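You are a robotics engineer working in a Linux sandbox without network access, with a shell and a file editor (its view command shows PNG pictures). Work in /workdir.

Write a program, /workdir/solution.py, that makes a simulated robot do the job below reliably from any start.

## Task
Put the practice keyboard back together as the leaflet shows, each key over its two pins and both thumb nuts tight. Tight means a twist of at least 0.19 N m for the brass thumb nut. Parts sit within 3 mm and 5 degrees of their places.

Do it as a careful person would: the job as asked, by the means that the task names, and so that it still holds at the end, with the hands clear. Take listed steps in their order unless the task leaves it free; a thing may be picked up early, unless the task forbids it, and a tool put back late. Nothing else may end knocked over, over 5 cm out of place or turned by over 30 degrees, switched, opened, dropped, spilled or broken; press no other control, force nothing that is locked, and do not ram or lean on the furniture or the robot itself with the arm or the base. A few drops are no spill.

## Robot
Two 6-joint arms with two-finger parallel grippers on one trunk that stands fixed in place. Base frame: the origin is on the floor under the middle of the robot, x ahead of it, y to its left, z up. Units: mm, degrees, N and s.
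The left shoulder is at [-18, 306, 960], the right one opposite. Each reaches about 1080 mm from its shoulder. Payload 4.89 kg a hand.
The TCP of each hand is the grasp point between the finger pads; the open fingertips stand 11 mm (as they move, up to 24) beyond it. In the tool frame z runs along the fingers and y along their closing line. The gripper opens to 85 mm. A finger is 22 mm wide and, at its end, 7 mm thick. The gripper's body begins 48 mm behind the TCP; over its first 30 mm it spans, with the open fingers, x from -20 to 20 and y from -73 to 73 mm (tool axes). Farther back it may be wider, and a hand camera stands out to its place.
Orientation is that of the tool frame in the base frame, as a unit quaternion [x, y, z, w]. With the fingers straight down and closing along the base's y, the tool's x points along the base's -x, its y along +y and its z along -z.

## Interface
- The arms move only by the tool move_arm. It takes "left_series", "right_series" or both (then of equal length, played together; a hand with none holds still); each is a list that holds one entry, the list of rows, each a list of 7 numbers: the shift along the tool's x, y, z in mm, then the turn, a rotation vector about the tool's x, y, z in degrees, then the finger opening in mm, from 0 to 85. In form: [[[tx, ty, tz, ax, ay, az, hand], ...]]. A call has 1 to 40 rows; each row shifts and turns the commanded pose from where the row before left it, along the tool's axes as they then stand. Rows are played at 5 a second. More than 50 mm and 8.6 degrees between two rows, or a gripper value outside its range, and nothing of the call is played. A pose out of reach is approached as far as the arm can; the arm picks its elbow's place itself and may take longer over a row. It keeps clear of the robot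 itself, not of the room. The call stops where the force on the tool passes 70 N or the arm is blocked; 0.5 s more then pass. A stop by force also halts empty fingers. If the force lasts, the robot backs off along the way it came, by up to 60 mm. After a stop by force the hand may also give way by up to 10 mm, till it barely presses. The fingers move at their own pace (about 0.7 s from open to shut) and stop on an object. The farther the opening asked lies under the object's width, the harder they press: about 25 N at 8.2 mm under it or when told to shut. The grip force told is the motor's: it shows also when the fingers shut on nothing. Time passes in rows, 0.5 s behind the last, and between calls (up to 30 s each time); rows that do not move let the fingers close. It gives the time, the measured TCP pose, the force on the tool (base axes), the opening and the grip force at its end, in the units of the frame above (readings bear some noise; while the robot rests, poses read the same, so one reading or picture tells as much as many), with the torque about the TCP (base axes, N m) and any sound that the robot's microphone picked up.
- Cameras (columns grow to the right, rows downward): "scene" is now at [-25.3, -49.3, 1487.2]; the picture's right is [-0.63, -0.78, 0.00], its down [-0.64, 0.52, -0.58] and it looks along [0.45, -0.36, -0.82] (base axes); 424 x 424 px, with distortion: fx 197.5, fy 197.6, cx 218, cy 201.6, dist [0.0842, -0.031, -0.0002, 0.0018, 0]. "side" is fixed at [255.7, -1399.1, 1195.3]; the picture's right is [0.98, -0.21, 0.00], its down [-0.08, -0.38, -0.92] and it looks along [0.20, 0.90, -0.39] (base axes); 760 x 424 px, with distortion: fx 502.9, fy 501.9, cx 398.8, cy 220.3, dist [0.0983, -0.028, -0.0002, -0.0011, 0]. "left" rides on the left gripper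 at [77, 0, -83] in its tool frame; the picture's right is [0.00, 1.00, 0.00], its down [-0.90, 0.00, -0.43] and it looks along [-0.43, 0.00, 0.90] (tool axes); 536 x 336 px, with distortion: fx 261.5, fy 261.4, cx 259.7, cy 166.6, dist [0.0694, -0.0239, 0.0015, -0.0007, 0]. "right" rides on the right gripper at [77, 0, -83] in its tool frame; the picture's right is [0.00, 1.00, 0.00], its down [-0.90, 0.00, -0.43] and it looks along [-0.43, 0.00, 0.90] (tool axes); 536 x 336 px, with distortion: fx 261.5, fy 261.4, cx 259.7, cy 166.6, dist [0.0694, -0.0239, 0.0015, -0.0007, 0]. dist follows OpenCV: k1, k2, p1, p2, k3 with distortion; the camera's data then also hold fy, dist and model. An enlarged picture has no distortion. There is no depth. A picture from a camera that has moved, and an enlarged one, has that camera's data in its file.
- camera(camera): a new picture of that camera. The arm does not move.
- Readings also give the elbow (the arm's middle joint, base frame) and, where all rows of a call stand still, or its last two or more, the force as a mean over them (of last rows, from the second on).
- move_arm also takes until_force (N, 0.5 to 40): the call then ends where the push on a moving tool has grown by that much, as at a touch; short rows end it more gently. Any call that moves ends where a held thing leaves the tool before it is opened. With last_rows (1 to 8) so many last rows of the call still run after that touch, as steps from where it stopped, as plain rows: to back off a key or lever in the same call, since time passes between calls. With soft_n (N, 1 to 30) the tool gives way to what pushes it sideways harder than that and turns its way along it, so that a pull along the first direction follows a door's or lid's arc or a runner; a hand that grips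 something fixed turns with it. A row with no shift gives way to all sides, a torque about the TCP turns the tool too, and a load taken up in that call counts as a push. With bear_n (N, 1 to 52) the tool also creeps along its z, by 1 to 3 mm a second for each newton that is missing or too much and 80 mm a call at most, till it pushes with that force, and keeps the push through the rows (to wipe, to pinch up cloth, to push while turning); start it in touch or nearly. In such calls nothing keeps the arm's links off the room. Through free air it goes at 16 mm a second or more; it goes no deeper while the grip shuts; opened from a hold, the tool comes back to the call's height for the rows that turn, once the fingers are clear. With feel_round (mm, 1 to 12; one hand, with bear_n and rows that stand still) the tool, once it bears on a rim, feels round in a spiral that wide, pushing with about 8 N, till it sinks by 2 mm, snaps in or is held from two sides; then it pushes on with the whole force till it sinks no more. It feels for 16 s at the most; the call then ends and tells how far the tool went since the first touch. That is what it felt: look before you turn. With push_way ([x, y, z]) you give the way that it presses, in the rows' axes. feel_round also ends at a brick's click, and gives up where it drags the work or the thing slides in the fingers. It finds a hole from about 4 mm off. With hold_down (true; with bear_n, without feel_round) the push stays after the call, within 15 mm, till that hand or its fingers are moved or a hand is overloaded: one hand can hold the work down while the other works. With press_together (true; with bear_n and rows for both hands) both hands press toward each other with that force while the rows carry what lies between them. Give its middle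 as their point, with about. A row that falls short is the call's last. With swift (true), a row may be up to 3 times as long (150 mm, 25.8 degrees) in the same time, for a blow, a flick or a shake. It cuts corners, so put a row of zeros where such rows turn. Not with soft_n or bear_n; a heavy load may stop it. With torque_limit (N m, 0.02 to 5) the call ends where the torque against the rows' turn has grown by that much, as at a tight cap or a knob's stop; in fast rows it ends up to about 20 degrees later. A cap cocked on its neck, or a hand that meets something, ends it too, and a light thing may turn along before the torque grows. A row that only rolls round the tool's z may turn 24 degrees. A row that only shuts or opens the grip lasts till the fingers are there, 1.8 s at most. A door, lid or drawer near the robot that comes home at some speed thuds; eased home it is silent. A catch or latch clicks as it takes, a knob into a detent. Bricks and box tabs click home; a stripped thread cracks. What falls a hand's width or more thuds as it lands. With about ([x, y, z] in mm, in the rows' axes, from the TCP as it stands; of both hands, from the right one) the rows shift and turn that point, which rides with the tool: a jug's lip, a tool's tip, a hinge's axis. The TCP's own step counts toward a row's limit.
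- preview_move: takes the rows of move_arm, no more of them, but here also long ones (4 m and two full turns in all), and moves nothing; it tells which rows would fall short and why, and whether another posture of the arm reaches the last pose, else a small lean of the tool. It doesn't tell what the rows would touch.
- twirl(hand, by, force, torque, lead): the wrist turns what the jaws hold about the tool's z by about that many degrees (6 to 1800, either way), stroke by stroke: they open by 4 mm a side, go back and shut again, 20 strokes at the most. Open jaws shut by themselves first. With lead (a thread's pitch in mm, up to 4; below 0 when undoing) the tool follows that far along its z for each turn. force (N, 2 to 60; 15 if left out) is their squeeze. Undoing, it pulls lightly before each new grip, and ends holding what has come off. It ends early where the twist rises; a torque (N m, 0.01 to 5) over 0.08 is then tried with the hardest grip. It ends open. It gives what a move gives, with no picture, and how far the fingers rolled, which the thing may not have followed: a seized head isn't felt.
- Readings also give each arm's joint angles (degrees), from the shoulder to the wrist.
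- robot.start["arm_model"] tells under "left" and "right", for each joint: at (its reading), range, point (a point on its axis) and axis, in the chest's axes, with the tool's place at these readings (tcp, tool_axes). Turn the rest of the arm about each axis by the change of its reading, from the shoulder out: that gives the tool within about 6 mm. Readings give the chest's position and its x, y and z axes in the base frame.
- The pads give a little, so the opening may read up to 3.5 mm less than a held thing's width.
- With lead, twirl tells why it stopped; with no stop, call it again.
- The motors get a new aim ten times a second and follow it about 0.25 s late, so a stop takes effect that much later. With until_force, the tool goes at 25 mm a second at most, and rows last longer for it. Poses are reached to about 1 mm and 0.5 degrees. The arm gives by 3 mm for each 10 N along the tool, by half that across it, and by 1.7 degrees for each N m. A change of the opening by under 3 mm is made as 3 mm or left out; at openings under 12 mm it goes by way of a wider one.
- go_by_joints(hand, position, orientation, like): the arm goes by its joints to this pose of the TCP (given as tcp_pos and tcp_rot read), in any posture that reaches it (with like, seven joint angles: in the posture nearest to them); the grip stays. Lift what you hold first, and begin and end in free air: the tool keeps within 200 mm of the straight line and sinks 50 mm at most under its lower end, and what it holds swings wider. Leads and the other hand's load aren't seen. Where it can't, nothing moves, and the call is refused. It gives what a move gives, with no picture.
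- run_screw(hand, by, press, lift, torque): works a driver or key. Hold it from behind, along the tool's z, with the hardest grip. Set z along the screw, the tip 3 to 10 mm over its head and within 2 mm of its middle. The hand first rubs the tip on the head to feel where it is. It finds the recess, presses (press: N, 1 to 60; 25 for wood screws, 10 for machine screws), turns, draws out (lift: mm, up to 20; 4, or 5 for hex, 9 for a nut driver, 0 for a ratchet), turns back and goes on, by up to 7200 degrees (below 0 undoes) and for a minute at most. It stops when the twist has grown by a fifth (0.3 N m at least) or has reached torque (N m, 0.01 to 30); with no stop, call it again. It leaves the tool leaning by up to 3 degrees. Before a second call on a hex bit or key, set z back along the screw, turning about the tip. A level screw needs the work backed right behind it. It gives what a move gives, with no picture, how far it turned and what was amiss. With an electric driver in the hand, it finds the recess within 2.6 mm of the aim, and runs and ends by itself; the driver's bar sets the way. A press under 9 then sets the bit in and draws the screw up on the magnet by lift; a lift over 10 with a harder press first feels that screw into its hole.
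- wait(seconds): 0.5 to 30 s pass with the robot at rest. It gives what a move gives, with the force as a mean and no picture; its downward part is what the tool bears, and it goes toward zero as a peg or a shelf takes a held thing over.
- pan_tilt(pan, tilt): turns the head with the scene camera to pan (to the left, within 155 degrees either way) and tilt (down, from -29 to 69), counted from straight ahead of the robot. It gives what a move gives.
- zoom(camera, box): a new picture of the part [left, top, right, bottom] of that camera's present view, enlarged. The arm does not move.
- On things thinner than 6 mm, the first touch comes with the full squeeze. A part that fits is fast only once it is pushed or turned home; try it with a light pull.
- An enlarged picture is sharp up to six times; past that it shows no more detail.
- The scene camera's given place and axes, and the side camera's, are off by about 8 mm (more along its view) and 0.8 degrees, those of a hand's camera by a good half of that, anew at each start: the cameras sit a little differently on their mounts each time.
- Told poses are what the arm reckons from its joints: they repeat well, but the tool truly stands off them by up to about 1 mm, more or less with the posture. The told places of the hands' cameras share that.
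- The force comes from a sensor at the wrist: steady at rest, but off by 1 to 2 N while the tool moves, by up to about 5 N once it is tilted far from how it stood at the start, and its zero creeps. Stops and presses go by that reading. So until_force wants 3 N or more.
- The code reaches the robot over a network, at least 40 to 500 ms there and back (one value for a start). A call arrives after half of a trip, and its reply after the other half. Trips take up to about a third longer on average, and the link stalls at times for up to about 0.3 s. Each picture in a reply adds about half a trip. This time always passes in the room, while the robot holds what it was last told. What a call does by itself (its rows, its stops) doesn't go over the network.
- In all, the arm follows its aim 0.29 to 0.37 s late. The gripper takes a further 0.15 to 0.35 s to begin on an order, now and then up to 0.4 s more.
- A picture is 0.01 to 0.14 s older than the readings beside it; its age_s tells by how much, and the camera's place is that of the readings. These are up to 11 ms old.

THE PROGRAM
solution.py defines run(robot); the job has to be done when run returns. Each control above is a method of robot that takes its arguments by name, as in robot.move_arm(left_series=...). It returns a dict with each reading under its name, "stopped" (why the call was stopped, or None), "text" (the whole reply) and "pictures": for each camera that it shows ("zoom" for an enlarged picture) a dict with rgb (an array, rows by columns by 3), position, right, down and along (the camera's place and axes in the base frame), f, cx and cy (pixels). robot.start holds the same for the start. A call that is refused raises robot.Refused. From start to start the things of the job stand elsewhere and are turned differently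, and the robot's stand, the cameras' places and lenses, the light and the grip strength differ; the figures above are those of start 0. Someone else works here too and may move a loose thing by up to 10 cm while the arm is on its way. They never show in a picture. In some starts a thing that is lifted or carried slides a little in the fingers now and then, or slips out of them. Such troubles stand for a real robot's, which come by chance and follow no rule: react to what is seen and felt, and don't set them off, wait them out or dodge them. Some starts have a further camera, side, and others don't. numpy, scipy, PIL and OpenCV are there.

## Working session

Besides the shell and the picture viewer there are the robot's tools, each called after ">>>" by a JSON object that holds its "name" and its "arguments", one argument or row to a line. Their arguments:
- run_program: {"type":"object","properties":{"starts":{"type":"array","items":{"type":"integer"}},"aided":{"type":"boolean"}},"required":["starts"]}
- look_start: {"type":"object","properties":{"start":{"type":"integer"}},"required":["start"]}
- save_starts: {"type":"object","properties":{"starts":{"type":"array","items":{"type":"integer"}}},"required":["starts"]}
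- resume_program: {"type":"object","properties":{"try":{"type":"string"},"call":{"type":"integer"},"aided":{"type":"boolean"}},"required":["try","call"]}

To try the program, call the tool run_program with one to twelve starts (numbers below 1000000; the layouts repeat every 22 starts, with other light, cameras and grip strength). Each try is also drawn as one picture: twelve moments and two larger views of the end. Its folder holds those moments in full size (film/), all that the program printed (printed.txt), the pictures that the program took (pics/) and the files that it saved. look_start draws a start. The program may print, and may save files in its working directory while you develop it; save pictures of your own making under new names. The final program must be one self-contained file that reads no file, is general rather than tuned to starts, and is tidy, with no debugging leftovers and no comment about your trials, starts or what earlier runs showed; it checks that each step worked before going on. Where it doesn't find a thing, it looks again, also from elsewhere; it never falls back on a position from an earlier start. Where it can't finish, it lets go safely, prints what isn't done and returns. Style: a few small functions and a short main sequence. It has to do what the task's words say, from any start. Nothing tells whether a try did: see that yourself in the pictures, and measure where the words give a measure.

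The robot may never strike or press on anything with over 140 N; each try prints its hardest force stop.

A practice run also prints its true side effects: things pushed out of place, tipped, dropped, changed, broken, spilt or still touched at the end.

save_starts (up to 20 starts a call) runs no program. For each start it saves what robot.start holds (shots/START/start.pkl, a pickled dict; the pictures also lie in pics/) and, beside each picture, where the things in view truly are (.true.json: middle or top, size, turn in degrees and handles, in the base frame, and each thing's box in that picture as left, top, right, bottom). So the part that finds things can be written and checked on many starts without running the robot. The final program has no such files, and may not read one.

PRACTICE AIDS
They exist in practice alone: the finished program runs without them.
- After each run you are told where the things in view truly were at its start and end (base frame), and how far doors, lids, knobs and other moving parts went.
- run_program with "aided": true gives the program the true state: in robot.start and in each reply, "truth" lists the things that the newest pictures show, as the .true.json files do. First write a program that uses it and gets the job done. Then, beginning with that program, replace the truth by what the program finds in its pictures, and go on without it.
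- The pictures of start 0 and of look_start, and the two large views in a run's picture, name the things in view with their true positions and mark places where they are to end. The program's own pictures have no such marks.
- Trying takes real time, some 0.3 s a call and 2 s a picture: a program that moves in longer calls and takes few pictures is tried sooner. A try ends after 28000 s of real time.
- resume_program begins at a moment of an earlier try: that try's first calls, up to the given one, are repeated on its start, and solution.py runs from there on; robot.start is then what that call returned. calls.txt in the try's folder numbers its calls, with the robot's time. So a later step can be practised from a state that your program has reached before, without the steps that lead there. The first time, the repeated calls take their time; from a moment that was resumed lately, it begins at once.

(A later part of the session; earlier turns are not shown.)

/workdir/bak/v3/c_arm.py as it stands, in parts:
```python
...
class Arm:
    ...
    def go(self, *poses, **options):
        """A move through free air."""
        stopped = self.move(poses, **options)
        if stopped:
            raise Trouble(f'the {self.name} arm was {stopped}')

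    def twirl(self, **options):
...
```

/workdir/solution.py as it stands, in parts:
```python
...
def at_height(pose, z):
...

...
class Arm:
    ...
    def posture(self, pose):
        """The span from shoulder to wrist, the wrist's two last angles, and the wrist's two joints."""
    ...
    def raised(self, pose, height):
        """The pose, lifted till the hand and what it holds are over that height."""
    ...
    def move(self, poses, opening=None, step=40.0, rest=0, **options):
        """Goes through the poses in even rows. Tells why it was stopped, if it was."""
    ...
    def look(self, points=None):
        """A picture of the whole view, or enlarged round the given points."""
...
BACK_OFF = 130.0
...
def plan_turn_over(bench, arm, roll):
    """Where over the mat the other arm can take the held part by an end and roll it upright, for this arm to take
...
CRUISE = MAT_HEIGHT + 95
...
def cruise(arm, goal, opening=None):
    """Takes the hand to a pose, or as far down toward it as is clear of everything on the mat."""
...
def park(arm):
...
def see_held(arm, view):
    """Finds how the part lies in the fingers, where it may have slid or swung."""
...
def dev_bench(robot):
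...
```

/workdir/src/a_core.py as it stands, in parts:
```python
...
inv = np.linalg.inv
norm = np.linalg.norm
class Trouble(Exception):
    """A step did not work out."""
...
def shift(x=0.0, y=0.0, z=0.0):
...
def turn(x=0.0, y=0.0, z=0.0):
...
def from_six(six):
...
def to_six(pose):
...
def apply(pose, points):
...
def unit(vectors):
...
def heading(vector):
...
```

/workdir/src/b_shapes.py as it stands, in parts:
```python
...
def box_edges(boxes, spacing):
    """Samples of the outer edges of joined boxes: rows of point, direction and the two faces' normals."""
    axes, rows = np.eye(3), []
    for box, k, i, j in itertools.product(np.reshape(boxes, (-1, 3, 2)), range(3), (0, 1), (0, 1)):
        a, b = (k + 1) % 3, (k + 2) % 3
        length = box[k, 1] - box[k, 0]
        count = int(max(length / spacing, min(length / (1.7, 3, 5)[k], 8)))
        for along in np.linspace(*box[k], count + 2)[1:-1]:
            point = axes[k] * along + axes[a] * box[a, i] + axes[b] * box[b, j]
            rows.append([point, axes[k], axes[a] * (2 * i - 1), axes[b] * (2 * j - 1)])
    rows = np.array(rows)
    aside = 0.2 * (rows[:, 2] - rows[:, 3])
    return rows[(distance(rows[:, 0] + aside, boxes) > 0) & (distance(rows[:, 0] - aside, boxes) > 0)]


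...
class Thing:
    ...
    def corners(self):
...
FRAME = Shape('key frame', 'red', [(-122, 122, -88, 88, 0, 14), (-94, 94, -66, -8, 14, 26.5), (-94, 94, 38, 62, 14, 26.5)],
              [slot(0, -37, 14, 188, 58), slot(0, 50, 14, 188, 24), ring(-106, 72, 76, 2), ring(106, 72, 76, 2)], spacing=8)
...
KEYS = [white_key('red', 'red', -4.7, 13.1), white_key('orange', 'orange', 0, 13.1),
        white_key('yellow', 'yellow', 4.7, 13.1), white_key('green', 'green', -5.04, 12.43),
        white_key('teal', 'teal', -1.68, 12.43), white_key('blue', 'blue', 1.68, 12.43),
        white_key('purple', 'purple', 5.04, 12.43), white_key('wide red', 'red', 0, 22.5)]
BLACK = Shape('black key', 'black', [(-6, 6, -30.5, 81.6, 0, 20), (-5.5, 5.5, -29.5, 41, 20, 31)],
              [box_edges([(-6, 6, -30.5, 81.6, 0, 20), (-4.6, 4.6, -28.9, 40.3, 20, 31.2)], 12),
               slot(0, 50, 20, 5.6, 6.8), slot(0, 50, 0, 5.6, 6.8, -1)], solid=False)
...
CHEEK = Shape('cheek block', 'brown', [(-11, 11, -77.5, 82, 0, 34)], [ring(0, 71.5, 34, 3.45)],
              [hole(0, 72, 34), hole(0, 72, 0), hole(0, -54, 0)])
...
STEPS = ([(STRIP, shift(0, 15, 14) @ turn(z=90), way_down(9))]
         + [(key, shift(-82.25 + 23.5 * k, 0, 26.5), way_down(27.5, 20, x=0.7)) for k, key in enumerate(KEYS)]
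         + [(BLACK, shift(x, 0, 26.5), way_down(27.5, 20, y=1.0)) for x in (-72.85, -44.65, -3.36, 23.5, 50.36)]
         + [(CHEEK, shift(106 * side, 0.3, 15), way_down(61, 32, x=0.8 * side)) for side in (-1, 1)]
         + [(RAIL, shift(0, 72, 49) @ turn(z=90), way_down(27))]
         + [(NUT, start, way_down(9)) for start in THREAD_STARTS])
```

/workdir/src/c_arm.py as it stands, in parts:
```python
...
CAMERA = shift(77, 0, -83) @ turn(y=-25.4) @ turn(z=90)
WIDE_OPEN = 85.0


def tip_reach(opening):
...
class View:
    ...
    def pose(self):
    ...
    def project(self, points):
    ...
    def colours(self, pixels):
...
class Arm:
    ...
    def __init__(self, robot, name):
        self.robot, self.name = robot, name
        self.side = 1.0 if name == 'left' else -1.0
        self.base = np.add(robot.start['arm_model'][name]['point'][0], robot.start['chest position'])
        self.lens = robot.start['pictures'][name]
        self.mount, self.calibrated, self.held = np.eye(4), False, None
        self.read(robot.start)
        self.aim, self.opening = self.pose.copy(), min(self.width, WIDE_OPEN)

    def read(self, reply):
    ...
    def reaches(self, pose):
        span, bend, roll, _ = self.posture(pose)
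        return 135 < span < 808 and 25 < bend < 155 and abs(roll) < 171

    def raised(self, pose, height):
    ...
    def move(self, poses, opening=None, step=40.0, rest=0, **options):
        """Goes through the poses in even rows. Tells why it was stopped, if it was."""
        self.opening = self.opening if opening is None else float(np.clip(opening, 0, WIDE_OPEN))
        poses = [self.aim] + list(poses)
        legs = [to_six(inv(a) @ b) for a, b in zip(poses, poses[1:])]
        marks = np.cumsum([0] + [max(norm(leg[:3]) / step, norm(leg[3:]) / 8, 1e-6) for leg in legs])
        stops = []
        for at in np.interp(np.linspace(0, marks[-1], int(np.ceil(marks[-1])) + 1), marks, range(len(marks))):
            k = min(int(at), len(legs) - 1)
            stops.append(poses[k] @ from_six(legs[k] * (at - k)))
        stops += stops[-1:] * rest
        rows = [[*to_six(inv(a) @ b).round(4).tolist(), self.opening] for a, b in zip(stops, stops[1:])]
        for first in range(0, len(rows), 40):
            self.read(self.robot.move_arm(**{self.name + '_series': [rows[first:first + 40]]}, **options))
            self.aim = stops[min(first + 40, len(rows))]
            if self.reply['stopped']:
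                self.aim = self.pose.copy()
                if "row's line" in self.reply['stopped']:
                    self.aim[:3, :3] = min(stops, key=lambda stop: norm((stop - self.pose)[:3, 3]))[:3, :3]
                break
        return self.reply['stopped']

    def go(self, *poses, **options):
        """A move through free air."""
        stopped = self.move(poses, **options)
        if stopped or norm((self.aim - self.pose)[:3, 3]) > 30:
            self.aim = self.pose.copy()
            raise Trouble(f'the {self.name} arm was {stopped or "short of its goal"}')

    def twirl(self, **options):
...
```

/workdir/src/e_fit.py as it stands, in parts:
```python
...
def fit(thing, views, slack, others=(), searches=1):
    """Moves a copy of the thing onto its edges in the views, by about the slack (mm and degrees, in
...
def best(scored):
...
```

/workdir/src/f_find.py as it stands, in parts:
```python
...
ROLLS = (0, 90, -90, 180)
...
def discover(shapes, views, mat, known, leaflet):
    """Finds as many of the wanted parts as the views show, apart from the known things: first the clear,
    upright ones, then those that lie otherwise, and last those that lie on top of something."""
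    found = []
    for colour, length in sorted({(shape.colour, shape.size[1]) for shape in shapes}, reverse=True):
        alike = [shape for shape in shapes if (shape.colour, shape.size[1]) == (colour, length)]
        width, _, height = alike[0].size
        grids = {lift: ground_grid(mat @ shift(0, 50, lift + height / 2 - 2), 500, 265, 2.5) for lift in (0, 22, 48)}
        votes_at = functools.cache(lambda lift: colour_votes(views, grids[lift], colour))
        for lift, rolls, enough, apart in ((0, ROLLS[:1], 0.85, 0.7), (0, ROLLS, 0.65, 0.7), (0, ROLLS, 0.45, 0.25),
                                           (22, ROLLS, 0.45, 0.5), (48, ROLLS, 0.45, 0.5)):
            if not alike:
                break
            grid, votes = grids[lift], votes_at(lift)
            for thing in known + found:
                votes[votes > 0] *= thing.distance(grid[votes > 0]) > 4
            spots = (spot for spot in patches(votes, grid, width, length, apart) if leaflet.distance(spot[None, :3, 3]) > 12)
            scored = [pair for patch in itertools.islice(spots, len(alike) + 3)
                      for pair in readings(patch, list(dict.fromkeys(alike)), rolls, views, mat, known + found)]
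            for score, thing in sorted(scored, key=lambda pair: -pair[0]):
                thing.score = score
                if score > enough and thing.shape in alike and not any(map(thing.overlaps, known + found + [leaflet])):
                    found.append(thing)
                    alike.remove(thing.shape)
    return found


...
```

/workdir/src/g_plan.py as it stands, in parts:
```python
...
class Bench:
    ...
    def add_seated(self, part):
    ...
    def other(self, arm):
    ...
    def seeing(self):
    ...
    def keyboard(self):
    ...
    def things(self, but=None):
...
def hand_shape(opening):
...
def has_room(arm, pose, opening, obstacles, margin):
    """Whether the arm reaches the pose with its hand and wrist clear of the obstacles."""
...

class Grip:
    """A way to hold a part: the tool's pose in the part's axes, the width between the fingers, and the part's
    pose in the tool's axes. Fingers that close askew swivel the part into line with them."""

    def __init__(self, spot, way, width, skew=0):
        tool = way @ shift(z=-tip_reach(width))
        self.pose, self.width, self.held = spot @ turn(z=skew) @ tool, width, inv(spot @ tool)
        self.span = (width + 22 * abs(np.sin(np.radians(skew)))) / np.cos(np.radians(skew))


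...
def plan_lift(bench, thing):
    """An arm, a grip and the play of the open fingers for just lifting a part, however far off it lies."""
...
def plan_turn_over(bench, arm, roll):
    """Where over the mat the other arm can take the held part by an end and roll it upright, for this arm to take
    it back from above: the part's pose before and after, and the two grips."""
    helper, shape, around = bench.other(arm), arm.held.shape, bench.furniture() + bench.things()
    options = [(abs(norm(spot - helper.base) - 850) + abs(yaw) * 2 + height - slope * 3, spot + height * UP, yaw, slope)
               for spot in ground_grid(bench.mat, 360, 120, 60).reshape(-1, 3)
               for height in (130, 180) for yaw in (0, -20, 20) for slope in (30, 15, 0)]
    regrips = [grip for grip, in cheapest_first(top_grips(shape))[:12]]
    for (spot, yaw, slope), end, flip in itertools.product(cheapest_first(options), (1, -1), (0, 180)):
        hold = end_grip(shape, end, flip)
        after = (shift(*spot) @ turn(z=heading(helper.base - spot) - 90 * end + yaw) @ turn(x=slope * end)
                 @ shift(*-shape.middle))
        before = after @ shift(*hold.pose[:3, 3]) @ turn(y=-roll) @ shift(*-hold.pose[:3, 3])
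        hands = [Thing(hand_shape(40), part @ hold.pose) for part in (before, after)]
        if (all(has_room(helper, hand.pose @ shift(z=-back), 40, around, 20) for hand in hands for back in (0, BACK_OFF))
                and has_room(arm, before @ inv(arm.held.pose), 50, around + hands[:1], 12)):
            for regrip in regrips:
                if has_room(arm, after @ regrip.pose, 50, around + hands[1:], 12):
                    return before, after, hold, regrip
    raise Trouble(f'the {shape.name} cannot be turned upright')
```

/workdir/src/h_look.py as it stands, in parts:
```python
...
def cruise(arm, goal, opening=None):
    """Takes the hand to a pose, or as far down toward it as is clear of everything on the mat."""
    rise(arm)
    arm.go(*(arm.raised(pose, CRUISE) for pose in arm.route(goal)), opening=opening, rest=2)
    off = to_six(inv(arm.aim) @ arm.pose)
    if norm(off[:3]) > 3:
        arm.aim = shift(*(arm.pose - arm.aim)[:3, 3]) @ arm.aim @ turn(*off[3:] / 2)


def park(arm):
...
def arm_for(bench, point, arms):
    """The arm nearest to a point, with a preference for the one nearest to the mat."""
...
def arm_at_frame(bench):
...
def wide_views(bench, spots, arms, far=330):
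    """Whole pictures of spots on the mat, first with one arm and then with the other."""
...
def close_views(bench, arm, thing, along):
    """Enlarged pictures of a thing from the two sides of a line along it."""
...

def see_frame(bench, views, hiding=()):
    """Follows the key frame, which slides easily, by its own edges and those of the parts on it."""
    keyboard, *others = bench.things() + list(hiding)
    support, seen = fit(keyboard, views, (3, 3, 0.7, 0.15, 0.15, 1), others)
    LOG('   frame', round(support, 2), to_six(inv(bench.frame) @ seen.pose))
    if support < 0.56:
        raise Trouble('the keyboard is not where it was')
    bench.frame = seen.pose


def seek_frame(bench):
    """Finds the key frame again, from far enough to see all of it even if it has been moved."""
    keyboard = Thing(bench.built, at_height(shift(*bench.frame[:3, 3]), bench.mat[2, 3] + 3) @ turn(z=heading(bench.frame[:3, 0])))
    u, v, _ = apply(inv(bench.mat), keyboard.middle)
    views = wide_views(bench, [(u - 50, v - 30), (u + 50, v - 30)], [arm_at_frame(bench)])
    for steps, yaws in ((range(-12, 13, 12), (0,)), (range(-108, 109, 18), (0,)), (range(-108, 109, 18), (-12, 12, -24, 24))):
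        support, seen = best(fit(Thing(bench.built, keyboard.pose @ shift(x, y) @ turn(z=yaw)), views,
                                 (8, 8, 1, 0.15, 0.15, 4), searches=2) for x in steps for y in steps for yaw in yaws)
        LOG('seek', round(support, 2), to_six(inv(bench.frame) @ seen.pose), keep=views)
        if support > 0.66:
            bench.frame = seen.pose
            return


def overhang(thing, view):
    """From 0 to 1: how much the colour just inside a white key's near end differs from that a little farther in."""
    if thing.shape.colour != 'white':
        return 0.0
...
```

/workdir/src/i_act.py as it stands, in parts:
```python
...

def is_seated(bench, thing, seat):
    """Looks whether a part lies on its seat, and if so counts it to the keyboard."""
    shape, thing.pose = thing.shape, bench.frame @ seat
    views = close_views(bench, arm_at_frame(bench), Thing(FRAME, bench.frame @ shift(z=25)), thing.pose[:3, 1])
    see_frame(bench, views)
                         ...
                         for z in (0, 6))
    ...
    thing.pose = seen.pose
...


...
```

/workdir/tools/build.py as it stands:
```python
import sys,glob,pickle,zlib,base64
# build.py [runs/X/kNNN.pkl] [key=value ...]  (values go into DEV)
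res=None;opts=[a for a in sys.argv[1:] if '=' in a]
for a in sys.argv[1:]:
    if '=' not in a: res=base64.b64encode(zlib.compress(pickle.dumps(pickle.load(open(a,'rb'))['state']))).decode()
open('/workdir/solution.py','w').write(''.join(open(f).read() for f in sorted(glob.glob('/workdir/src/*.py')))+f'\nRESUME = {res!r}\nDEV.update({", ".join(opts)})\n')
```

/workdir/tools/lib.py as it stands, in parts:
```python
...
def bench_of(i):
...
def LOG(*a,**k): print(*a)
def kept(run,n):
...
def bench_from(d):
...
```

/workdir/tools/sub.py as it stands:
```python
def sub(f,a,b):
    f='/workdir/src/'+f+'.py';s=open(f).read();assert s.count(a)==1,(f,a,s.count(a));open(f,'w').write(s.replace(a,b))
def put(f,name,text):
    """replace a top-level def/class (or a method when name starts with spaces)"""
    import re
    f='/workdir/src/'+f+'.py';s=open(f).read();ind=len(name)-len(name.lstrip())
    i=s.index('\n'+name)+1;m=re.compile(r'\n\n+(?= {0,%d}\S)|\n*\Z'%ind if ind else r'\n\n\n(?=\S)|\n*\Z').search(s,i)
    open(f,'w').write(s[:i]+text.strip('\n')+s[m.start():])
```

```bash
cd /workdir && export OMP_NUM_THREADS=1; cat > tools/t39.py <<'E'
exec(open('tools/lib.py').read())
def level(p,seat):
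    e=to_six(inv(seat)@p);m=e.copy();m[2:5]=0;return seat@from_six(m)
for f in sorted(glob.glob('runs/021*/log.txt')):
    run=f.split('/')[1];L=[l.split('] ',1)[1].strip() for l in open(f) if '] ' in l and '#' in l];done=set()
    for i,l in enumerate(L):
        if not l.startswith('seek') or L[i-1].startswith('seek'): continue
        d=kept(run,l.split('#')[-1]);k=d['state']['seated']
        if k in done: continue
        done.add(k);d['state']['built']=[level(p,s[1]) for p,s in zip(d['state']['built'],STEPS)];b=bench_from(d);t=time.time()
        def near(x0,y0): return best(fit(Thing(b.built,b.frame@shift(x+x0,y+y0)),d['views'],(8,8,1,.15,.15,4),searches=2) for x in(-12,0,12) for y in(-12,0,12))
        s,seen=near(0,0);t=time.time()-t
        print(run[-2:],k,'%.2f'%s,to_six(inv(b.frame)@seen.pose)[[0,1,5]],np.array([near(*o)[0] for o in((45,0),(-50,0),(0,45),(60,-50))]),'%.1f'%t)
E
time python tools/t39.py
```

```text
45 11 0.63 [-0.26 -0.05 -0.1 ] [0.44 0.44 0.31 0.23] 1.1
46 19 0.61 [-0.83 -0.14 -0.46] [0.42 0.4  0.36 0.19] 1.5
47 2 0.70 [ 0.18  0.15 -0.08] [0.45 0.42 0.39 0.24] 0.6
47 4 0.68 [ 0.1   0.2  -0.05] [0.45 0.35 0.37 0.23] 0.7
47 10 0.61 [-0.43  0.64 -0.09] [0.38 0.4  0.39 0.22] 1.0
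50 6 0.78 [ 0.18  0.67 -0.02] [0.46 0.38 0.38 0.28] 1.0
53 19 0.60 [-1.3  -0.35 -0.38] [0.41 0.42 0.38 0.28] 1.5
56 11 0.65 [ 0.6  -0.18 -0.11] [0.41 0.44 0.32 0.22] 1.1
56 12 0.65 [ 0.94  0.06 -0.09] [0.38 0.38 0.3  0.22] 1.1
56 16 0.73 [ 1.17  0.14 -0.04] [0.45 0.48 0.32 0.24] 1.3
56 18 0.73 [ 0.64  0.04 -0.08] [0.44 0.48 0.4  0.23] 1.3
57 14 0.47 [-0.74  0.29  0.14] [0.32 0.33 0.22 0.19] 1.2
57 15 0.72 [-1.02  0.52  0.08] [0.46 0.46 0.33 0.23] 1.3
57 17 0.72 [-1.19  0.23  0.08] [0.46 0.46 0.35 0.22] 1.3
58 13 0.70 [ 0.15 -0.27 -0.  ] [0.45 0.47 0.31 0.23] 1.2
58 19 0.67 [ 0.5  -0.38 -0.05] [0.43 0.48 0.33 0.26] 1.3
real	1m32.877s
user	1m29.074s
sys	0m7.493s
```

```bash
cd /workdir && export OMP_NUM_THREADS=1; cat > tools/e1.py <<'E'
from sub import *
put('h_look','def see_frame','''
def see_frame(bench, views, hiding=()):
    """Follows the key frame, which slides easily, by its own edges and those of the parts on it."""
    others = bench.things()[1:] + list(hiding)

    def fit_at(x):
        return fit(Thing(bench.built, bench.frame @ shift(x)), views, (3, 3, 0.7, 0.15, 0.15, 1), others)

    support, seen = fit_at(0)
    LOG('   frame', round(support, 2), to_six(inv(bench.frame) @ seen.pose))
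    if support < 0.47 or support < 0.62 and any(fit_at(x)[0] > support + 0.05 for x in (-24, -14, 14, 24)):
        raise Trouble('the keyboard is not where it was')
    bench.frame = seen.pose
''')
put('h_look','def seek_frame','''
def seek_frame(bench):
    """Finds the key frame again, from far enough to see all of it even if it has been moved."""
    level = shift(*bench.frame[:2, 3], bench.mat[2, 3] + 3) @ turn(z=heading(bench.frame[:3, 0]))
    (u, v, _), arm = apply(inv(bench.mat), level[:3, 3]), arm_at_frame(bench)
    views, scored = wide_views(bench, [(u - 50, v - 30), (u + 50, v - 30)], [arm]), []
    hiding = [Thing(arm.held.shape, view.tool @ arm.held.pose) for view in views if arm.held]
    near, far = range(-12, 13, 12), range(-108, 109, 18)
    for steps, yaws, enough in ((near, (0,), 0.57), (far, (0,), 0.52), (far, (-12, 12, -24, 24), 0.42)):
        scored += [fit(Thing(bench.built, level @ shift(x, y) @ turn(z=yaw)), views, (8, 8, 1, 0.15, 0.15, 4), hiding, 2)
                   for x in steps for y in steps for yaw in yaws]
        support, seen = best(scored)
        LOG('seek', round(support, 2), to_six(inv(bench.frame) @ seen.pose), keep=views)
        if support > enough:
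            bench.frame = seen.pose
            return
''')
put('i_act','def is_seated','''
def is_bare(pose, views):
    """Whether the white keys show where a black key's cap should hide them. A bare slot is as dark as the key."""
    view = max(views, key=lambda view: abs(unit(apply(inv(pose), view.pose[:3, 3]))[0]))
    spots = [[(x, y, z) for y in (-20, -5, 10, 25)] for x, z in ((-3.2, 31), (3.2, 31), (-13, 20), (13, 20))]
    light = view.colours(view.project(apply(pose, spots + [[(x, -42, 20) for x in (-9, -5, 5, 9)]]))).mean(2)
    return np.median(light[:2].max(0) / light[2:].max(0)) > 0.7


def is_seated(bench, thing, seat):
    """Looks whether a part lies on its seat, and if so counts it to the keyboard."""
    shape, thing.pose = thing.shape, bench.frame @ seat
    views = close_views(bench, arm_at_frame(bench), Thing(FRAME, bench.frame @ shift(z=25)), thing.pose[:3, 1])
    see_frame(bench, views)
    support, seen = best(fit(Thing(shape, bench.frame @ shift(z=z) @ seat), views, (1, 1, 3, 2, 1, 0.5), bench.keyboard(), 2)
                         for z in (0, 6))
    thing.pose, off = seen.pose, inv(bench.frame @ seat) @ seen.pose
    miss = apply(off, shape.corners) - shape.corners
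    LOG('seated', round(support, 2), to_six(off), abs(miss).max(0), shape is BLACK and is_bare(bench.frame @ seat, views), keep=views, things=[seen])
    if (support < 0.5 or norm(miss[:, :2].mean(0)) > 3 or abs(miss[:, 2]).max() > 5
            or shape is BLACK and is_bare(bench.frame @ seat, views)):
        return False
    bench.loose.remove(thing)
    bench.add_seated(Thing(shape, seat @ from_six(to_six(off) * (1, 1, 0, 0, 0, 1))))
    return True
''')
sub('f_find',"(22, ROLLS, 0.45, 0.5), (48, ROLLS, 0.45, 0.5)):","*((lift, ROLLS, enough, 0.5) for enough in (0.65, 0.45) for lift in (22, 48))):")
E
cd tools && python e1.py; cd ..; cat > /tmp/t.py <<'E'
exec(open('tools/lib.py').read())
A=[];B=[]
src=open('src/i_act.py').read();src=src[src.index('def is_bare'):src.index('def is_seated')];exec(src.replace('> 0.7',''))
for f in sorted(glob.glob('runs/021*/log.txt')+glob.glob('runs/019*/log.txt')):
    run=f.split('/')[1];L=[l.split('] ',1)[1].strip() for l in open(f) if '] ' in l and '#' in l]
    for i,l in enumerate(L[:-1]):
        if not(l.startswith('seated') and 'STEP' in L[i+1]) or not 9<=int(L[i+1].split()[2])<=14: continue
        d=kept(run,l.split('#')[-1]);k=d['state']['seated'];fr=d['state']['frame']
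        if k>=9: A.append(is_bare(fr@STEPS[k][1],d['views']))
        if k<13: B.append(is_bare(fr@STEPS[k+1][1],d['views']))
print(np.sort(A)[-6:],np.sort(B)[:6],len(A))
E
python /tmp/t.py; awk '/STEP 13/,0' runs/021_start61/log.txt | cut -c1-200 | head -24
```

```text
[0.58 0.6  0.64 0.66 0.68 0.69] [0.55 0.58 0.59 0.81 0.89 0.89] 72
[350|630|813] === STEP 13 black key #94
[354|636|819] close 0.7 black key [ 0.41 -0.51  0.33  0.5   0.22 -0.89] at [472. -34.  -3.] -90 #95
[357|642|823] pregrasp right (0, 9, 0, 0, -90, 0) 14 0.72 [0.71 0.11 0.2  0.05 0.03 0.15] #96
[359|645|825]    down [-0.53  0.38  0.09  0.28  0.01  0.08]
[360|647|827]    closed 31.9 [ 0.14  0.33 -0.1 ]
[364|654|837]    held 0.7 0.7 [-0.31  0.21 -0.52  0.24 -0.    0.07] #97
[366|662|847] TROUBLE the left arm was short of its goal [array([-154.58, -101.25,  127.19])]
[370|668|853] TROUBLE the left arm was short of its goal [array([-154.58, -101.24,  130.09])]
[373|672|858] TROUBLE the left arm was short of its goal [array([-154.58, -101.34,  129.99])]
[376|676|864] TROUBLE the left arm was short of its goal [array([-154.58, -101.34,  129.99])]
[379|680|868] TROUBLE the left arm was short of its goal [array([-154.68, -101.34,  129.99])]
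[382|684|873] TROUBLE the left arm was short of its goal [array([-154.58, -101.34,  129.99])]
[385|688|878] TROUBLE the left arm was short of its goal [array([-154.68, -101.34,  129.99])]
[388|692|883] TROUBLE the left arm was short of its goal [array([-154.58, -101.34,  129.99])]
[391|696|889] TROUBLE the left arm was short of its goal [array([-154.58, -101.34,  129.99])]
[394|701|894] TROUBLE the left arm was short of its goal [array([-154.58, -101.34,  129.99])]
[397|705|899] TROUBLE the left arm was short of its goal [array([-154.58, -101.34,  129.99])]
[400|709|904] TROUBLE the left arm was short of its goal [array([-154.58, -101.34,  129.99])]
[403|713|909] TROUBLE the left arm was short of its goal [array([-154.58, -101.34,  129.99])]
[406|717|914] TROUBLE the left arm was short of its goal [array([-154.68, -101.34,  129.99])]
[406|717|914] Traceback (most recent call last):
  File "solution.py", line 1401, in run
    persist(bench, assemble, *step)
    ~~~~~~~^^^^^^^^^^^^^^^^^^^^^^^^
```

```bash
cd /workdir && export OMP_NUM_THREADS=1; sed -i "s/A.append(\(is_bare.*\))$/A.append((round(float(\1),2),run,l.split('#')[-1]))/; s/B.append(\(is_bare.*\))$/B.append((round(float(\1),2),run,l.split('#')[-1]))/; s/^print.*/print(sorted(A)[-7:],sorted(B)[:5])/" /tmp/t.py; python /tmp/t.py; sed -n '362,371p' runs/021_start61/calls.txt | cut -c1-260; cat > /tmp/t2.py <<'E'
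exec(open('tools/lib.py').read())
d=kept('021_start61',97);print(d['state']['start']['arm_model']['left'])
E
python /tmp/t2.py
```

```text
[(0.56, '019_start14', '141'), (0.58, '019_start0', '88'), (0.6, '019_start14', '96'), (0.64, '019_start17', '95'), (0.66, '019_start0', '99'), (0.68, '019_start17', '81'), (0.69, '019_start17', '101')] [(0.55, '019_start14', '89'), (0.58, '019_start13', '71'), (0.59, '019_start12', '65'), (0.81, '021_start47', '93'), (0.89, '021_start57', '85')]
362 653.2 s move_arm
363 654.5 s move_arm
364 654.7 s zoom
365 660.7 s move_arm
366 662.3 s move_arm
367 663.9 s move_arm
368 665.5 s move_arm
369 666.5 s move_arm
370 667.5 s move_arm
371 669.0 s move_arm
{'at': [28.19, 20.44, 0.0, 72.97, 93.42, 90.0, 28.21], 'range': [[-170.0, 170.0], [-95.0, 112.0], [0.0, 0.0], [2.0, 164.0], [-66.0, 273.0], [-170.0, 170.0], [-175.0, 175.0]], 'point': [[60.0, 420.0, 0.0], [-5.2, 298.4, 0.0], [-5.2, 298.4, 0.0], [187.5, 343.7, 398.3], [532.4, 158.9, 374.9], [472.4, 47.0, 374.9], [560.6, -0.3, 275.0]], 'axis': [[0.0, 0.0, -1.0], [0.4723, 0.8814, 0.0], [0.0, 0.0, 0.0], [0.4723, 0.8814, 0.0], [-0.4723, -0.8814, 0.0], [0.8814, -0.4723, 0.0002], [-0.0002, 0.0001, 1.0]], 'slides': [False, False, False, False, False, False, False], 'tcp': [560.6, -0.3, 132.9], 'tool_axes': [[-1.0, -0.0004, -0.0002], [-0.0004, 1.0, -0.0001], [0.0002, -0.0001, -1.0]]}
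```

```bash
cd /workdir && export OMP_NUM_THREADS=1; python tools/build.py runs/021_start61/k097.pkl && cat >> solution.py <<'E'
def run(robot):
    bench = dev_bench(robot); arm, helper = bench.arms
    before, after, hold, regrip = plan_turn_over(bench, arm, -90)
    goal = before @ hold.pose @ shift(z=-BACK_OFF)
    LOG('goal', to_six(goal), helper.posture(goal), 'arm', to_six(arm.aim), 'mat', to_six(bench.mat))
    def rows(poses): 
        P = [helper.aim] + poses
        return [[[*to_six(inv(a) @ b).round(3).tolist(), 50.0] for a, b in zip(P, P[1:])]]
    route = [helper.raised(p, CRUISE) for p in helper.route(goal)]
    r = robot.preview_move(left_series=rows(route)); LOG({k: v for k, v in r.items() if k != 'pictures'})
    r = robot.preview_move(left_series=rows(route[:3])); LOG({k: v for k, v in r.items() if k != 'pictures'})
    for dx in (40, 80, 120, 160):
        r = robot.preview_move(left_series=rows([helper.raised(p, CRUISE) for p in helper.route(shift(dx) @ goal)])); LOG(dx, r['text'][:200])
    home = helper.aim
    helper.move(route, rest=2); LOG(helper.reply['text'])
    helper.move(route[::-1][1:] + [home], rest=2); LOG('back', to_six(inv(home) @ helper.pose), helper.reply['stopped'])
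E
```

```text
(no output)
```

>>> {"name": "resume_program", "arguments": {
  "try": "021_start61",
  "call": 364
}}

```text
start 61: the program ran to its end; ended at 668 s after 8 calls; force stops 0; side effects: keys black4 is still touched; picture: runs/022_start61/film.png
truly, at the start (base frame, mm): key frame middle [433.0, -550.0, 798.0], turned -90.0 degrees; red dot key middle [340.0, -258.0, 769.0], turned -90.0 degrees; black key middle [309.0, -731.0, 775.0], turned 88.0 degrees; orange dot key middle [530.0, -314.0, 769.0], turned -90.0 degrees; black key middle [329.0, -778.0, 775.0], turned -90.0 degrees; yellow dot key middle [340.0, -146.0, 769.0], turned -90.0 degrees; green dot key middle [340.0, -370.0, 769.0], turned -90.0 degrees; black key middle [329.0, -826.0, 775.0], turned -90.0 degrees; teal dot key middle [530.0, -258.0, 769.0], turned -90.0 degrees; black key middle [329.0, -874.0, 775.0], turned -90.0 degrees; blue dot key middle [340.0, -202.0, 769.0], turned -90.0 degrees; black key middle [401.0, -1022.0, 756.0], turned 94.0 degrees; purple dot key middle [530.0, -370.0, 769.0], turned -90.0 degrees; wide red dot key middle [340.0, -314.0, 769.0], turned -90.0 degrees; contact strip middle [450.0, -840.0, 764.0], turned -90.0 degrees; cheek block middle [530.0, -202.0, 776.0], turned -90.0 degrees
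truly, at the end (base frame, mm): key frame middle [433.0, -550.0, 798.0], turned -90.0 degrees; red dot key middle [436.0, -468.0, 799.0], turned -90.0 degrees; black key middle [459.0, -506.0, 805.0], turned -90.0 degrees; orange dot key middle [435.0, -492.0, 799.0], turned -90.0 degrees; black key middle [460.0, -574.0, 805.0], turned -90.0 degrees; yellow dot key middle [434.0, -514.0, 799.0], turned -89.0 degrees; green dot key middle [435.0, -538.0, 799.0], turned -90.0 degrees; black key middle [459.0, -477.0, 805.0], turned -89.0 degrees; teal dot key middle [436.0, -562.0, 799.0], turned -90.0 degrees; black key middle [459.0, -546.0, 805.0], turned -90.0 degrees; blue dot key middle [435.0, -585.0, 799.0], turned -90.0 degrees; black key middle [322.0, -366.0, 886.0], turned 108.0 degrees; purple dot key middle [436.0, -608.0, 799.0], turned -90.0 degrees; wide red dot key middle [435.0, -633.0, 799.0], turned -90.0 degrees; contact strip middle [448.0, -550.0, 782.0], turned -90.0 degrees; cheek block middle [530.0, -202.0, 776.0], turned -90.0 degrees
```

```bash
cd /workdir && cut -c1-1200 runs/022*/log.txt
```

```text
[0|0|607] goal [ 263.48 -210.33  979.05  -23.1   146.81  -84.76] (np.float64(407.2908115730609), np.float64(104.85153618208348), np.float64(81.19348424331956), array([[ 199.12,  -10.88, 1100.05],
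       [ 169.38,   31.44, 1014.47]])) arm [ 329.16 -395.98  888.31 -128.37   93.47   34.4 ] mat [ 435.07 -549.74  758.64    0.      0.    -89.96]
[0|0|607] {'stopped': None, 'text': 'every row is in reach', 'every row is in reach': ''}
[0|0|608] {'stopped': None, 'text': 'every row is in reach', 'every row is in reach': ''}
[0|0|608] 40 every row is in reach
[0|0|608] 80 every row is in reach
[0|0|608] 120 every row is in reach
[0|0|609] 160 every row is in reach
[1|662|616] clock: 661.7
left_tcp_pos: [263.0, -210.6, 978.7]
left_tcp_rot: [-0.137, 0.855, -0.494, 0.078]
left_force: [0.3, -1.1, 1.3]
left_mean force: [0.5, -1.88, 1.56]
left_moment: [0.25, 0.08, -0.03]
left_width: 85.3
left_gripper_force: 0.1
left_joint angles: [55.0, 24.3, 0.0, 124.0, 207.2, 75.3, 81.5]
left_elbow: [155.0, 273.0, 1346.8]
right_tcp_pos: [330.8, -395.8, 889.5]
right_tcp_rot: [0.78, -0.57, -0.209, -0.154]
right_force: [0.0, 0.8, -0.7]
right_mean force: [-0.01, 1.1, -0.35]
right_moment: [-0.08, -0.02, 0.02]
right_width: 31.9
right_gripper_force: 23.3
right_joint angles: [-41.3, -16.4, 0.0, 141.3, 98.5, 74.9, -152.5]
right_elbow: [-25.0, -336.1, 1368.0]
left joints allow a turn about the tool's z of: [250.0, -90.0]
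chest position: [0.1, -0.0, 960.0]
chest axes: [[1.0, 0.0, 0.0], [0.0, 1.0, 0.0], [0.0, 0.0, 1.0]]
head pan, tilt: [-45.0, 51.1]
[2|668|624] back [ 0.56 -0.37  0.3   0.11  0.03 -0.02] None
```

```bash
cd /workdir && export OMP_NUM_THREADS=1; python tools/build.py runs/021_start61/k097.pkl && cat >> solution.py <<'E'
def run(robot):
    bench = dev_bench(robot); arm, helper = bench.arms
    before, after, hold, regrip = plan_turn_over(bench, arm, -90)
    taking = see_held(arm, arm.look()).pose @ hold.pose
    goal = taking @ shift(z=-BACK_OFF)
    def rows(poses): 
        P = [helper.aim] + poses
        return [[[*to_six(inv(a) @ b).round(3).tolist(), 30.0] for a, b in zip(P, P[1:])]]
    cruise(helper, goal, 30)
    near = taking @ shift(z=-30)
    LOG(helper.posture(near), arm.posture(arm.aim), to_six(near))
    r = robot.preview_move(left_series=rows([taking @ shift(z=-z) for z in range(130, -1, -10)])); LOG({k: v for k, v in r.items() if k != 'pictures'})
    helper.move([goal, near], step=25, rest=2); LOG(helper.reply['text'], to_six(inv(near) @ helper.pose))
    robot.camera(camera='scene')
    helper.move([goal], rest=2); LOG('back', to_six(inv(goal) @ helper.pose), helper.reply['stopped'])
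E
```

```text
(no output)
```

>>> {"name": "resume_program", "arguments": {
  "try": "021_start61",
  "call": 364
}}

```text
start 61: the program ran to its end; ended at 665 s after 6 calls; force stops 0; side effects: keys black4 is still touched; picture: runs/023_start61/film.png
truly, at the start (base frame, mm): key frame middle [433.0, -550.0, 798.0], turned -90.0 degrees; red dot key middle [340.0, -258.0, 769.0], turned -90.0 degrees; black key middle [309.0, -731.0, 775.0], turned 88.0 degrees; orange dot key middle [530.0, -314.0, 769.0], turned -90.0 degrees; black key middle [329.0, -778.0, 775.0], turned -90.0 degrees; yellow dot key middle [340.0, -146.0, 769.0], turned -90.0 degrees; green dot key middle [340.0, -370.0, 769.0], turned -90.0 degrees; black key middle [329.0, -826.0, 775.0], turned -90.0 degrees; teal dot key middle [530.0, -258.0, 769.0], turned -90.0 degrees; black key middle [329.0, -874.0, 775.0], turned -90.0 degrees; blue dot key middle [340.0, -202.0, 769.0], turned -90.0 degrees; black key middle [401.0, -1022.0, 756.0], turned 94.0 degrees; purple dot key middle [530.0, -370.0, 769.0], turned -90.0 degrees; wide red dot key middle [340.0, -314.0, 769.0], turned -90.0 degrees; contact strip middle [450.0, -840.0, 764.0], turned -90.0 degrees; cheek block middle [530.0, -202.0, 776.0], turned -90.0 degrees
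truly, at the end (base frame, mm): key frame middle [433.0, -550.0, 798.0], turned -90.0 degrees; red dot key middle [436.0, -468.0, 799.0], turned -90.0 degrees; black key middle [459.0, -506.0, 805.0], turned -90.0 degrees; orange dot key middle [435.0, -492.0, 799.0], turned -90.0 degrees; black key middle [460.0, -574.0, 805.0], turned -90.0 degrees; yellow dot key middle [434.0, -514.0, 799.0], turned -89.0 degrees; green dot key middle [435.0, -538.0, 799.0], turned -90.0 degrees; black key middle [459.0, -477.0, 805.0], turned -89.0 degrees; teal dot key middle [436.0, -562.0, 799.0], turned -90.0 degrees; black key middle [459.0, -546.0, 805.0], turned -90.0 degrees; blue dot key middle [435.0, -585.0, 799.0], turned -90.0 degrees; black key middle [322.0, -366.0, 886.0], turned 108.0 degrees; purple dot key middle [436.0, -608.0, 799.0], turned -90.0 degrees; wide red dot key middle [435.0, -633.0, 799.0], turned -90.0 degrees; contact strip middle [448.0, -550.0, 782.0], turned -90.0 degrees; cheek block middle [530.0, -202.0, 776.0], turned -90.0 degrees
```

```bash
cd /workdir && cut -c1-1200 runs/023*/log.txt; ls runs/023*/pics
```

```text
[1|0|1]    held 0.72 0.64 [-0.53 -0.22 -0.88  0.21  0.04  0.56] #1
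[2|661|9] (np.float64(491.48984801340873), np.float64(102.87298403281731), np.float64(82.12228058212233), array([[ 229.46,  -94.83, 1055.72],
       [ 201.29,  -50.66,  970.54]])) (np.float64(302.29410642268556), np.float64(104.80982312528283), np.float64(-152.74540183056973), array([[ 366.31, -511.13, 1097.89],
       [ 299.09, -451.93, 1142.34]])) [ 292.04 -293.25  932.13  -22.63  147.61  -83.99]
[2|661|9] {'stopped': None, 'text': 'left hand would fall short: row 8, 9, 10, 11, 12, 13, 14 (row 8: the arm would meet the other arm; short by 5.0 mm and 0.0 degrees; no clear posture reaches the last pose from here; it does with the tool turned by [-12.0, 2.0, -9.0] degrees about the base axes)', 'left hand would fall short': 'row 8, 9, 10, 11, 12, 13, 14 (row 8: the arm would meet the other arm; short by 5.0 mm and 0.0 degrees; no clear posture reaches the last pose from here; it does with the tool turned by [-12.0, 2.0, -9.0] degrees about the base axes)'}
[3|663|11] clock: 662.8
left_tcp_pos: [282.8, -264.7, 949.7]
left_tcp_rot: [-0.132, 0.859, -0.49, 0.075]
left_force: [0.0, -0.8, 1.4]
left_moment: [0.25, 0.07, -0.01]
left_width: 29.6
left_gripper_force: 0.0
left_joint angles: [56.6, 32.7, 0.0, 114.6, 205.7, 76.4, 81.7]
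left_elbow: [180.2, 225.0, 1318.3]
left hand out of reach, approached as far as the arm can: row 4 (row 4: the arm would meet the other arm; short by 15.0 mm and 0.0 degrees)
right_tcp_pos: [331.0, -395.6, 889.8]
right_tcp_rot: [0.78, -0.57, -0.209, -0.155]
right_force: [-0.4, 1.1, -0.3]
right_moment: [-0.14, -0.08, -0.02]
right_width: 31.9
right_gripper_force: 23.9
right_joint angles: [-41.3, -16.4, 0.0, 141.3, 98.5, 74.9, -152.5]
right_elbow: [-25.0, -336.1, 1368.0]
left joints allow a turn about the tool's z of: [250.0, 0.0]
chest position: [0.1, -0.0, 960.0]
chest axes: [[1.0, 0.0, 0.0], [0.0, 1.0, 0.0], [0.0, 0.0, 1.0]]
head pan, tilt: [-45.0, 51.1] [  0.22   0.22 -34.77   0.11   0.06  -0.08]
[4|665|14] back [  0.22  -0.08 -34.72   0.11   0.06  -0.08] None
410_zoom.json
410_zoom.png
411_zoom.json
411_zoom.png
415_scene.json
415_scene.png
```

```bash
cd /workdir && export OMP_NUM_THREADS=1
cat > tools/e1.py <<'E'
from sub import *
sub('c_arm',"""    and `held` the part in the fingers, in the tool's axes.\"\"\"""","""    `held` the part in the fingers, in the tool's axes, and `barred` the goals that it lately fell short of.\"\"\"""")
sub('c_arm',"self.mount, self.calibrated, self.held = np.eye(4), False, None","self.mount, self.calibrated, self.held, self.barred = np.eye(4), False, None, []")
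sub('c_arm',"""        return 135 < span < 808 and 25 < bend < 155 and abs(roll) < 171
""","""        barred = any(norm((pose - goal)[:2, 3]) < 40 and norm(to_six(inv(goal) @ pose)[3:]) < 20 for goal in self.barred)
        return 135 < span < 808 and 25 < bend < 155 and abs(roll) < 171 and not barred
""")
sub('c_arm',"""            if self.reply['stopped']:
                self.aim = self.pose.copy()
                if "row's line" in self.reply['stopped']:
                    self.aim[:3, :3] = min(stops, key=lambda stop: norm((stop - self.pose)[:3, 3]))[:3, :3]
                break
        return self.reply['stopped']
""","""            stopped = self.reply['stopped'] or 'out of reach' in self.reply['text'] and SHORT
            if stopped:
                self.aim = self.pose.copy()
                self.barred += poses[-1:] * (stopped == SHORT)
                if "row's line" in stopped:
                    self.aim[:3, :3] = min(stops, key=lambda stop: norm((stop - self.pose)[:3, 3]))[:3, :3]
                return stopped
        return None
""")
sub('c_arm',"""        if stopped or norm((self.aim - self.pose)[:3, 3]) > 30:
            self.aim = self.pose.copy()
            raise Trouble(f'the {self.name} arm was {stopped or "short of its goal"}')
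""","""        if stopped:
            raise Trouble(f'the {self.name} arm was {stopped}')
""")
sub('c_arm',"WIDE_OPEN = 85.0\n","WIDE_OPEN = 85.0\nSHORT = 'short of its goal'\n")
sub('h_look',"""    off = to_six(inv(arm.aim) @ arm.pose)
    if norm(off[:3]) > 3:
        arm.aim = shift(*(arm.pose - arm.aim)[:3, 3]) @ arm.aim @ turn(*off[3:] / 2)
""","""    off = to_six(inv(arm.aim) @ arm.pose)
    if norm(off[:3]) > 3:
        LOG('   off', off)
        arm.aim = shift(*(arm.pose - arm.aim)[:3, 3]) @ arm.aim @ turn(*off[3:] / 2)
""")
sub('x_dev',"""            return r
""","""            if k == 'move_arm' and 'out of reach' in r['text']: LOG('   SHORT', [l for l in r['text'].splitlines() if 'out of reach' in l])
            return r
""")
sub('g_plan',"""        if (all(has_room(helper, hand.pose @ shift(z=-back), 40, around, 20) for hand in hands for back in (0, BACK_OFF))
""","""        poses = [hand.pose @ shift(z=-back) for hand in hands for back in (0, BACK_OFF)]
        if (all(keeps_off(helper, pose, arm) and has_room(helper, pose, 40, around, 20) for pose in poses)
""")
sub('g_plan',"""class Grip:""","""def keeps_off(arm, pose, other):
    \"\"\"Whether a hand and its wrist stay clear of the other arm's shoulder.\"\"\"
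    points = np.vstack([apply(pose, hand_shape(40).corners), arm.posture(pose)[3]])
    return norm((points - other.base)[:, :2], axis=1).min() > 290


class Grip:""")
E
cd tools && python e1.py; cd ..; cat tools/t14.py | head -30; cat > tools/t40.py <<'E'
exec(open('tools/lib.py').read())
P=[]
for i in range(22):
    b=bench_of(i);s=''
    for shape,roll,u in((BLACK,-90,300),(KEYS[2],90,-300),(CHEEK,180,0)):
        spot=apply(b.mat,(u,-80,10));arm=arm_for(b,spot,b.seeing());helper=b.other(arm)
        t=Thing(shape,shift(*spot)@turn(z=heading(b.mat[:3,0]))@turn(y=-roll)@shift(*-shape.middle));t.pose[2,3]+=b.mat[2,3]-t.corners[:,2].min()+(60 if u==0 else 0)
        L=b.loose;b.loose=[];pl=plan_lift(b,t);b.loose=L
        if not pl: s+=' nolift';continue
        arm=pl[0];helper=b.other(arm);arm.held=Thing(shape,pl[1].held);t0=time.time()
        try:
            before,after,hold,regrip=plan_turn_over(b,arm,roll)
            s+=f' | {arm.name[0]} {after[:3,3].round()} w{helper.posture(after@hold.pose@shift(z=-130))[3][0,:2].round()} {time.time()-t0:.0f}s'
            P.append((i,arm.name,before@inv(arm.held.pose),before@hold.pose,after@hold.pose,after@regrip.pose,after[:3,2]))
        except Trouble as e: s+=f' | NONE {time.time()-t0:.0f}s'
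        arm.held=None
    print(i,s)
pickle.dump(P,open('/tmp/P.pkl','wb'))
E
time python tools/t40.py
```

```text
exec(open('tools/lib.py').read())
for i in map(int,sys.argv[1:]):
    b=bench_of(i);t0=time.time();out=[]
    for k,(shape,seat,entry) in enumerate(STEPS):
        c=[t for t in b.loose if t.shape is shape]
        if c:
            t=c[0];p=not roll_of(t.pose) and plan_transfer(b,t,seat)
            if not p:
                t1=time.time();q=plan_lift(b,t);s=f"\n   {shape.name} d={int(norm((t.middle-b.arms[0].base)[:2]))} at {apply(inv(b.mat),t.middle)[:2].round()} lift {q and (q[0].name[0],q[1].about,q[2])}"
                if q:
                    a=q[0];a.aim=way_in(a,t,q[1],q[2],b.furniture()+b.things(t),1.5)@q[1].pose;a.held=Thing(shape,q[1].held);b.loose.remove(t)
                    try:
                        if roll_of(t.pose):
                            bf,af,h,rg=plan_turn_over(b,a,roll_of(t.pose));a.held=Thing(shape,rg.held);a.aim=af@rg.pose
                            s+=f" turn at {apply(inv(b.mat),af[:3,3]).round()} slope {90-angle(af[:3,1],UP):.0f} wrist {b.other(a).posture(af@h.pose@shift(z=-130))[3][1].round()}"
                        t=plan_put_down(b,a,0);s+=f" down {apply(inv(b.mat),t.middle)[:2].round()} then {plan_transfer(b,t,seat) is not None}"
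                    except Trouble as e: s+=' '+str(e)
                    b.loose.append(t);a.held=None
                out.append(s+' %.0fs'%(time.time()-t1))
            b.loose.remove(t)
        b.add_seated(Thing(shape,seat))
    print(i,'%.0fs'%(time.time()-t0),' '.join(out))
0  | r [ 488. -300.  862.] w[288.  37.] 0s | r [ 479. -285.  879.] w[283.  55.] 0s | r [ 479. -281.  873.] w[407. 100.] 0s
1  | r [750. -62. 862.] w[429. 162.] 0s | l [482. 283. 879.] w[276. -51.] 0s | r [734. -49. 873.] w[512. 269.] 0s
2  | r [750. -47. 863.] w[426. 172.] 0s | l [736.  44. 879.] w[ 410. -174.] 0s | r [735. -34. 873.] w[507. 281.] 0s
3  | r [ 503. -302.  863.] w[298.  31.] 0s | r [ 494. -287.  880.] w[293.  49.] 0s | r [ 494. -284.  874.] w[417.  97.] 0s
4  | r [ 669. -162.  861.] w[386. 109.] 0s | l [448. 313. 878.] w[260. -31.] 0s | r [ 655. -146.  872.] w[484. 202.] 0s
5  | r [ 584. -232.  863.] w[339.  73.] 0s | l [752.  17. 880.] w[ 418. -188.] 0s | r [ 573. -215.  873.] w[448. 153.] 0s
6  | r [ 553. -251.  863.] w[321.  64.] 0s | r [ 543. -237.  880.] w[314.  81.] 0s | r [ 543. -234.  874.] w[434. 139.] 0s
7  | r [ 563. -252.  863.] w[329.  61.] 0s | r [ 553. -238.  880.] w[322.  79.] 0s | r [ 553. -234.  874.] w[441. 137.] 0s
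8  | r [748. -52. 863.] w[425. 170.] 0s | l [523. 251. 880.] w[297. -68.] 0s | r [732. -38. 873.] w[506. 277.] 0s
9  | r [737. -48. 864.] w[415. 175.] 0s | l [722.  44. 880.] w[ 399. -177.] 0s | r [763.   8. 874.] w[516. 308.] 0s
10  | r [ 564. -252.  865.] w[329.  61.] 0s | r [ 554. -238.  881.] w[322.  79.] 0s | r [ 554. -234.  875.] w[441. 137.] 0s
11  | r [ 584. -231.  863.] w[338.  74.] 0s | l [752.  18. 879.] w[ 418. -187.] 0s | r [ 572. -214.  873.] w[447. 154.] 0s
12  | r [743. -40. 862.] w[418. 179.] 0s | l [728.  51. 879.] w[ 405. -171.] 0s | r [769.  15. 872.] w[519. 312.] 0s
13  | r [751. -62. 863.] w[430. 162.] 0s | l [483. 283. 879.] w[277. -50.] 0s | r [736. -48. 874.] w[512. 269.] 0s
14  | r [735. -46. 862.] w[413. 176.] 0s | l [509. 256. 879.] w[289. -68.] 0s | r [762.   9. 873.] w[515. 309.] 0s
15  | r [ 707. -119.  862.] w[407. 131.] 0s | l [439. 308. 882.] w[260. -36.] 0s | l [441. 308. 874.] w[391. -77.] 0s
16  | r [750. -47. 862.] w[426. 172.] 0s | l [525. 255. 879.] w[299. -65.] 0s | r [735. -34. 872.] w[507. 280.] 0s
17  | r [ 564. -262.  863.] w[331.  53.] 0s | r [ 434. -307.  880.] w[259.  44.] 0s | r [ 434. -304.  874.] w[386.  81.] 0s
18  | r [750. -62. 863.] w[429. 162.] 0s | l [482. 283. 879.] w[276. -51.] 0s | r [735. -49. 873.] w[512. 269.] 0s
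19  | r [ 563. -252.  863.] w[328.  62.] 0s | r [ 553. -238.  879.] w[321.  79.] 0s | r [ 553. -234.  873.] w[440. 138.] 0s
20  | r [ 503. -293.  863.] w[296.  40.] 0s | l [554. 257. 880.] w[319. -57.] 0s | r [ 494. -274.  874.] w[414. 106.] 0s
21  | r [ 657. -198.  862.] w[385.  84.] 0s | r [ 644. -185.  878.] w[376. 100.] 0s | r [ 644. -182.  872.] w[486. 173.] 0s
real	0m8.874s
user	0m8.280s
sys	0m0.379s
```

```bash
cd /workdir && export OMP_NUM_THREADS=1; python tools/build.py && python - <<'E'
import base64
open('solution.py','a').write("P = pickle.loads(base64.b64decode(%r))\n"%base64.b64encode(open('/tmp/P.pkl','rb').read())+'''
def run(robot):
    bench = dev_bench(robot)
    for a in bench.arms: park(a)
    home = [a.aim for a in bench.arms]
    for i, name, H, B, A, R, up in P:
        arm = bench.arms[name == 'left']; helper = bench.other(arm)
        for a, h in zip(bench.arms, home): a.aim = h
        seq = {a: [a.aim] for a in bench.arms}
        def add(a, poses):
            for p in poses: seq[a].append(p); o = bench.other(a); seq[o].append(o.aim)
            a.aim = poses[-1]
        add(arm, arm.route(H)[1::2]); add(helper, helper.route(B @ shift(z=-130))); add(helper, [B @ shift(z=-60), B])
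        add(arm, [shift(*up * 70) @ H]); add(helper, helper.route(A)[1::2]); add(arm, arm.route(R @ shift(z=-70))[1::2] + [R]); add(helper, [A @ shift(z=-130)])
        add(helper, [at_height(helper.aim, max(helper.aim[2, 3], 1000))]); add(helper, helper.route(home[helper.name == 'left'])[2::3])
        try:
            r = robot.preview_move(**{a.name + '_series': [[[*to_six(inv(p) @ q).round(3).tolist(), 40.0] for p, q in zip(s, s[1:])]] for a, s in seq.items()})
            if 'every row' not in r['text']: LOG(i, name, r['text'][:230])
        except robot.Refused as e: LOG(i, e)
    LOG('end')
''')
E
```

```text
(no output)
```

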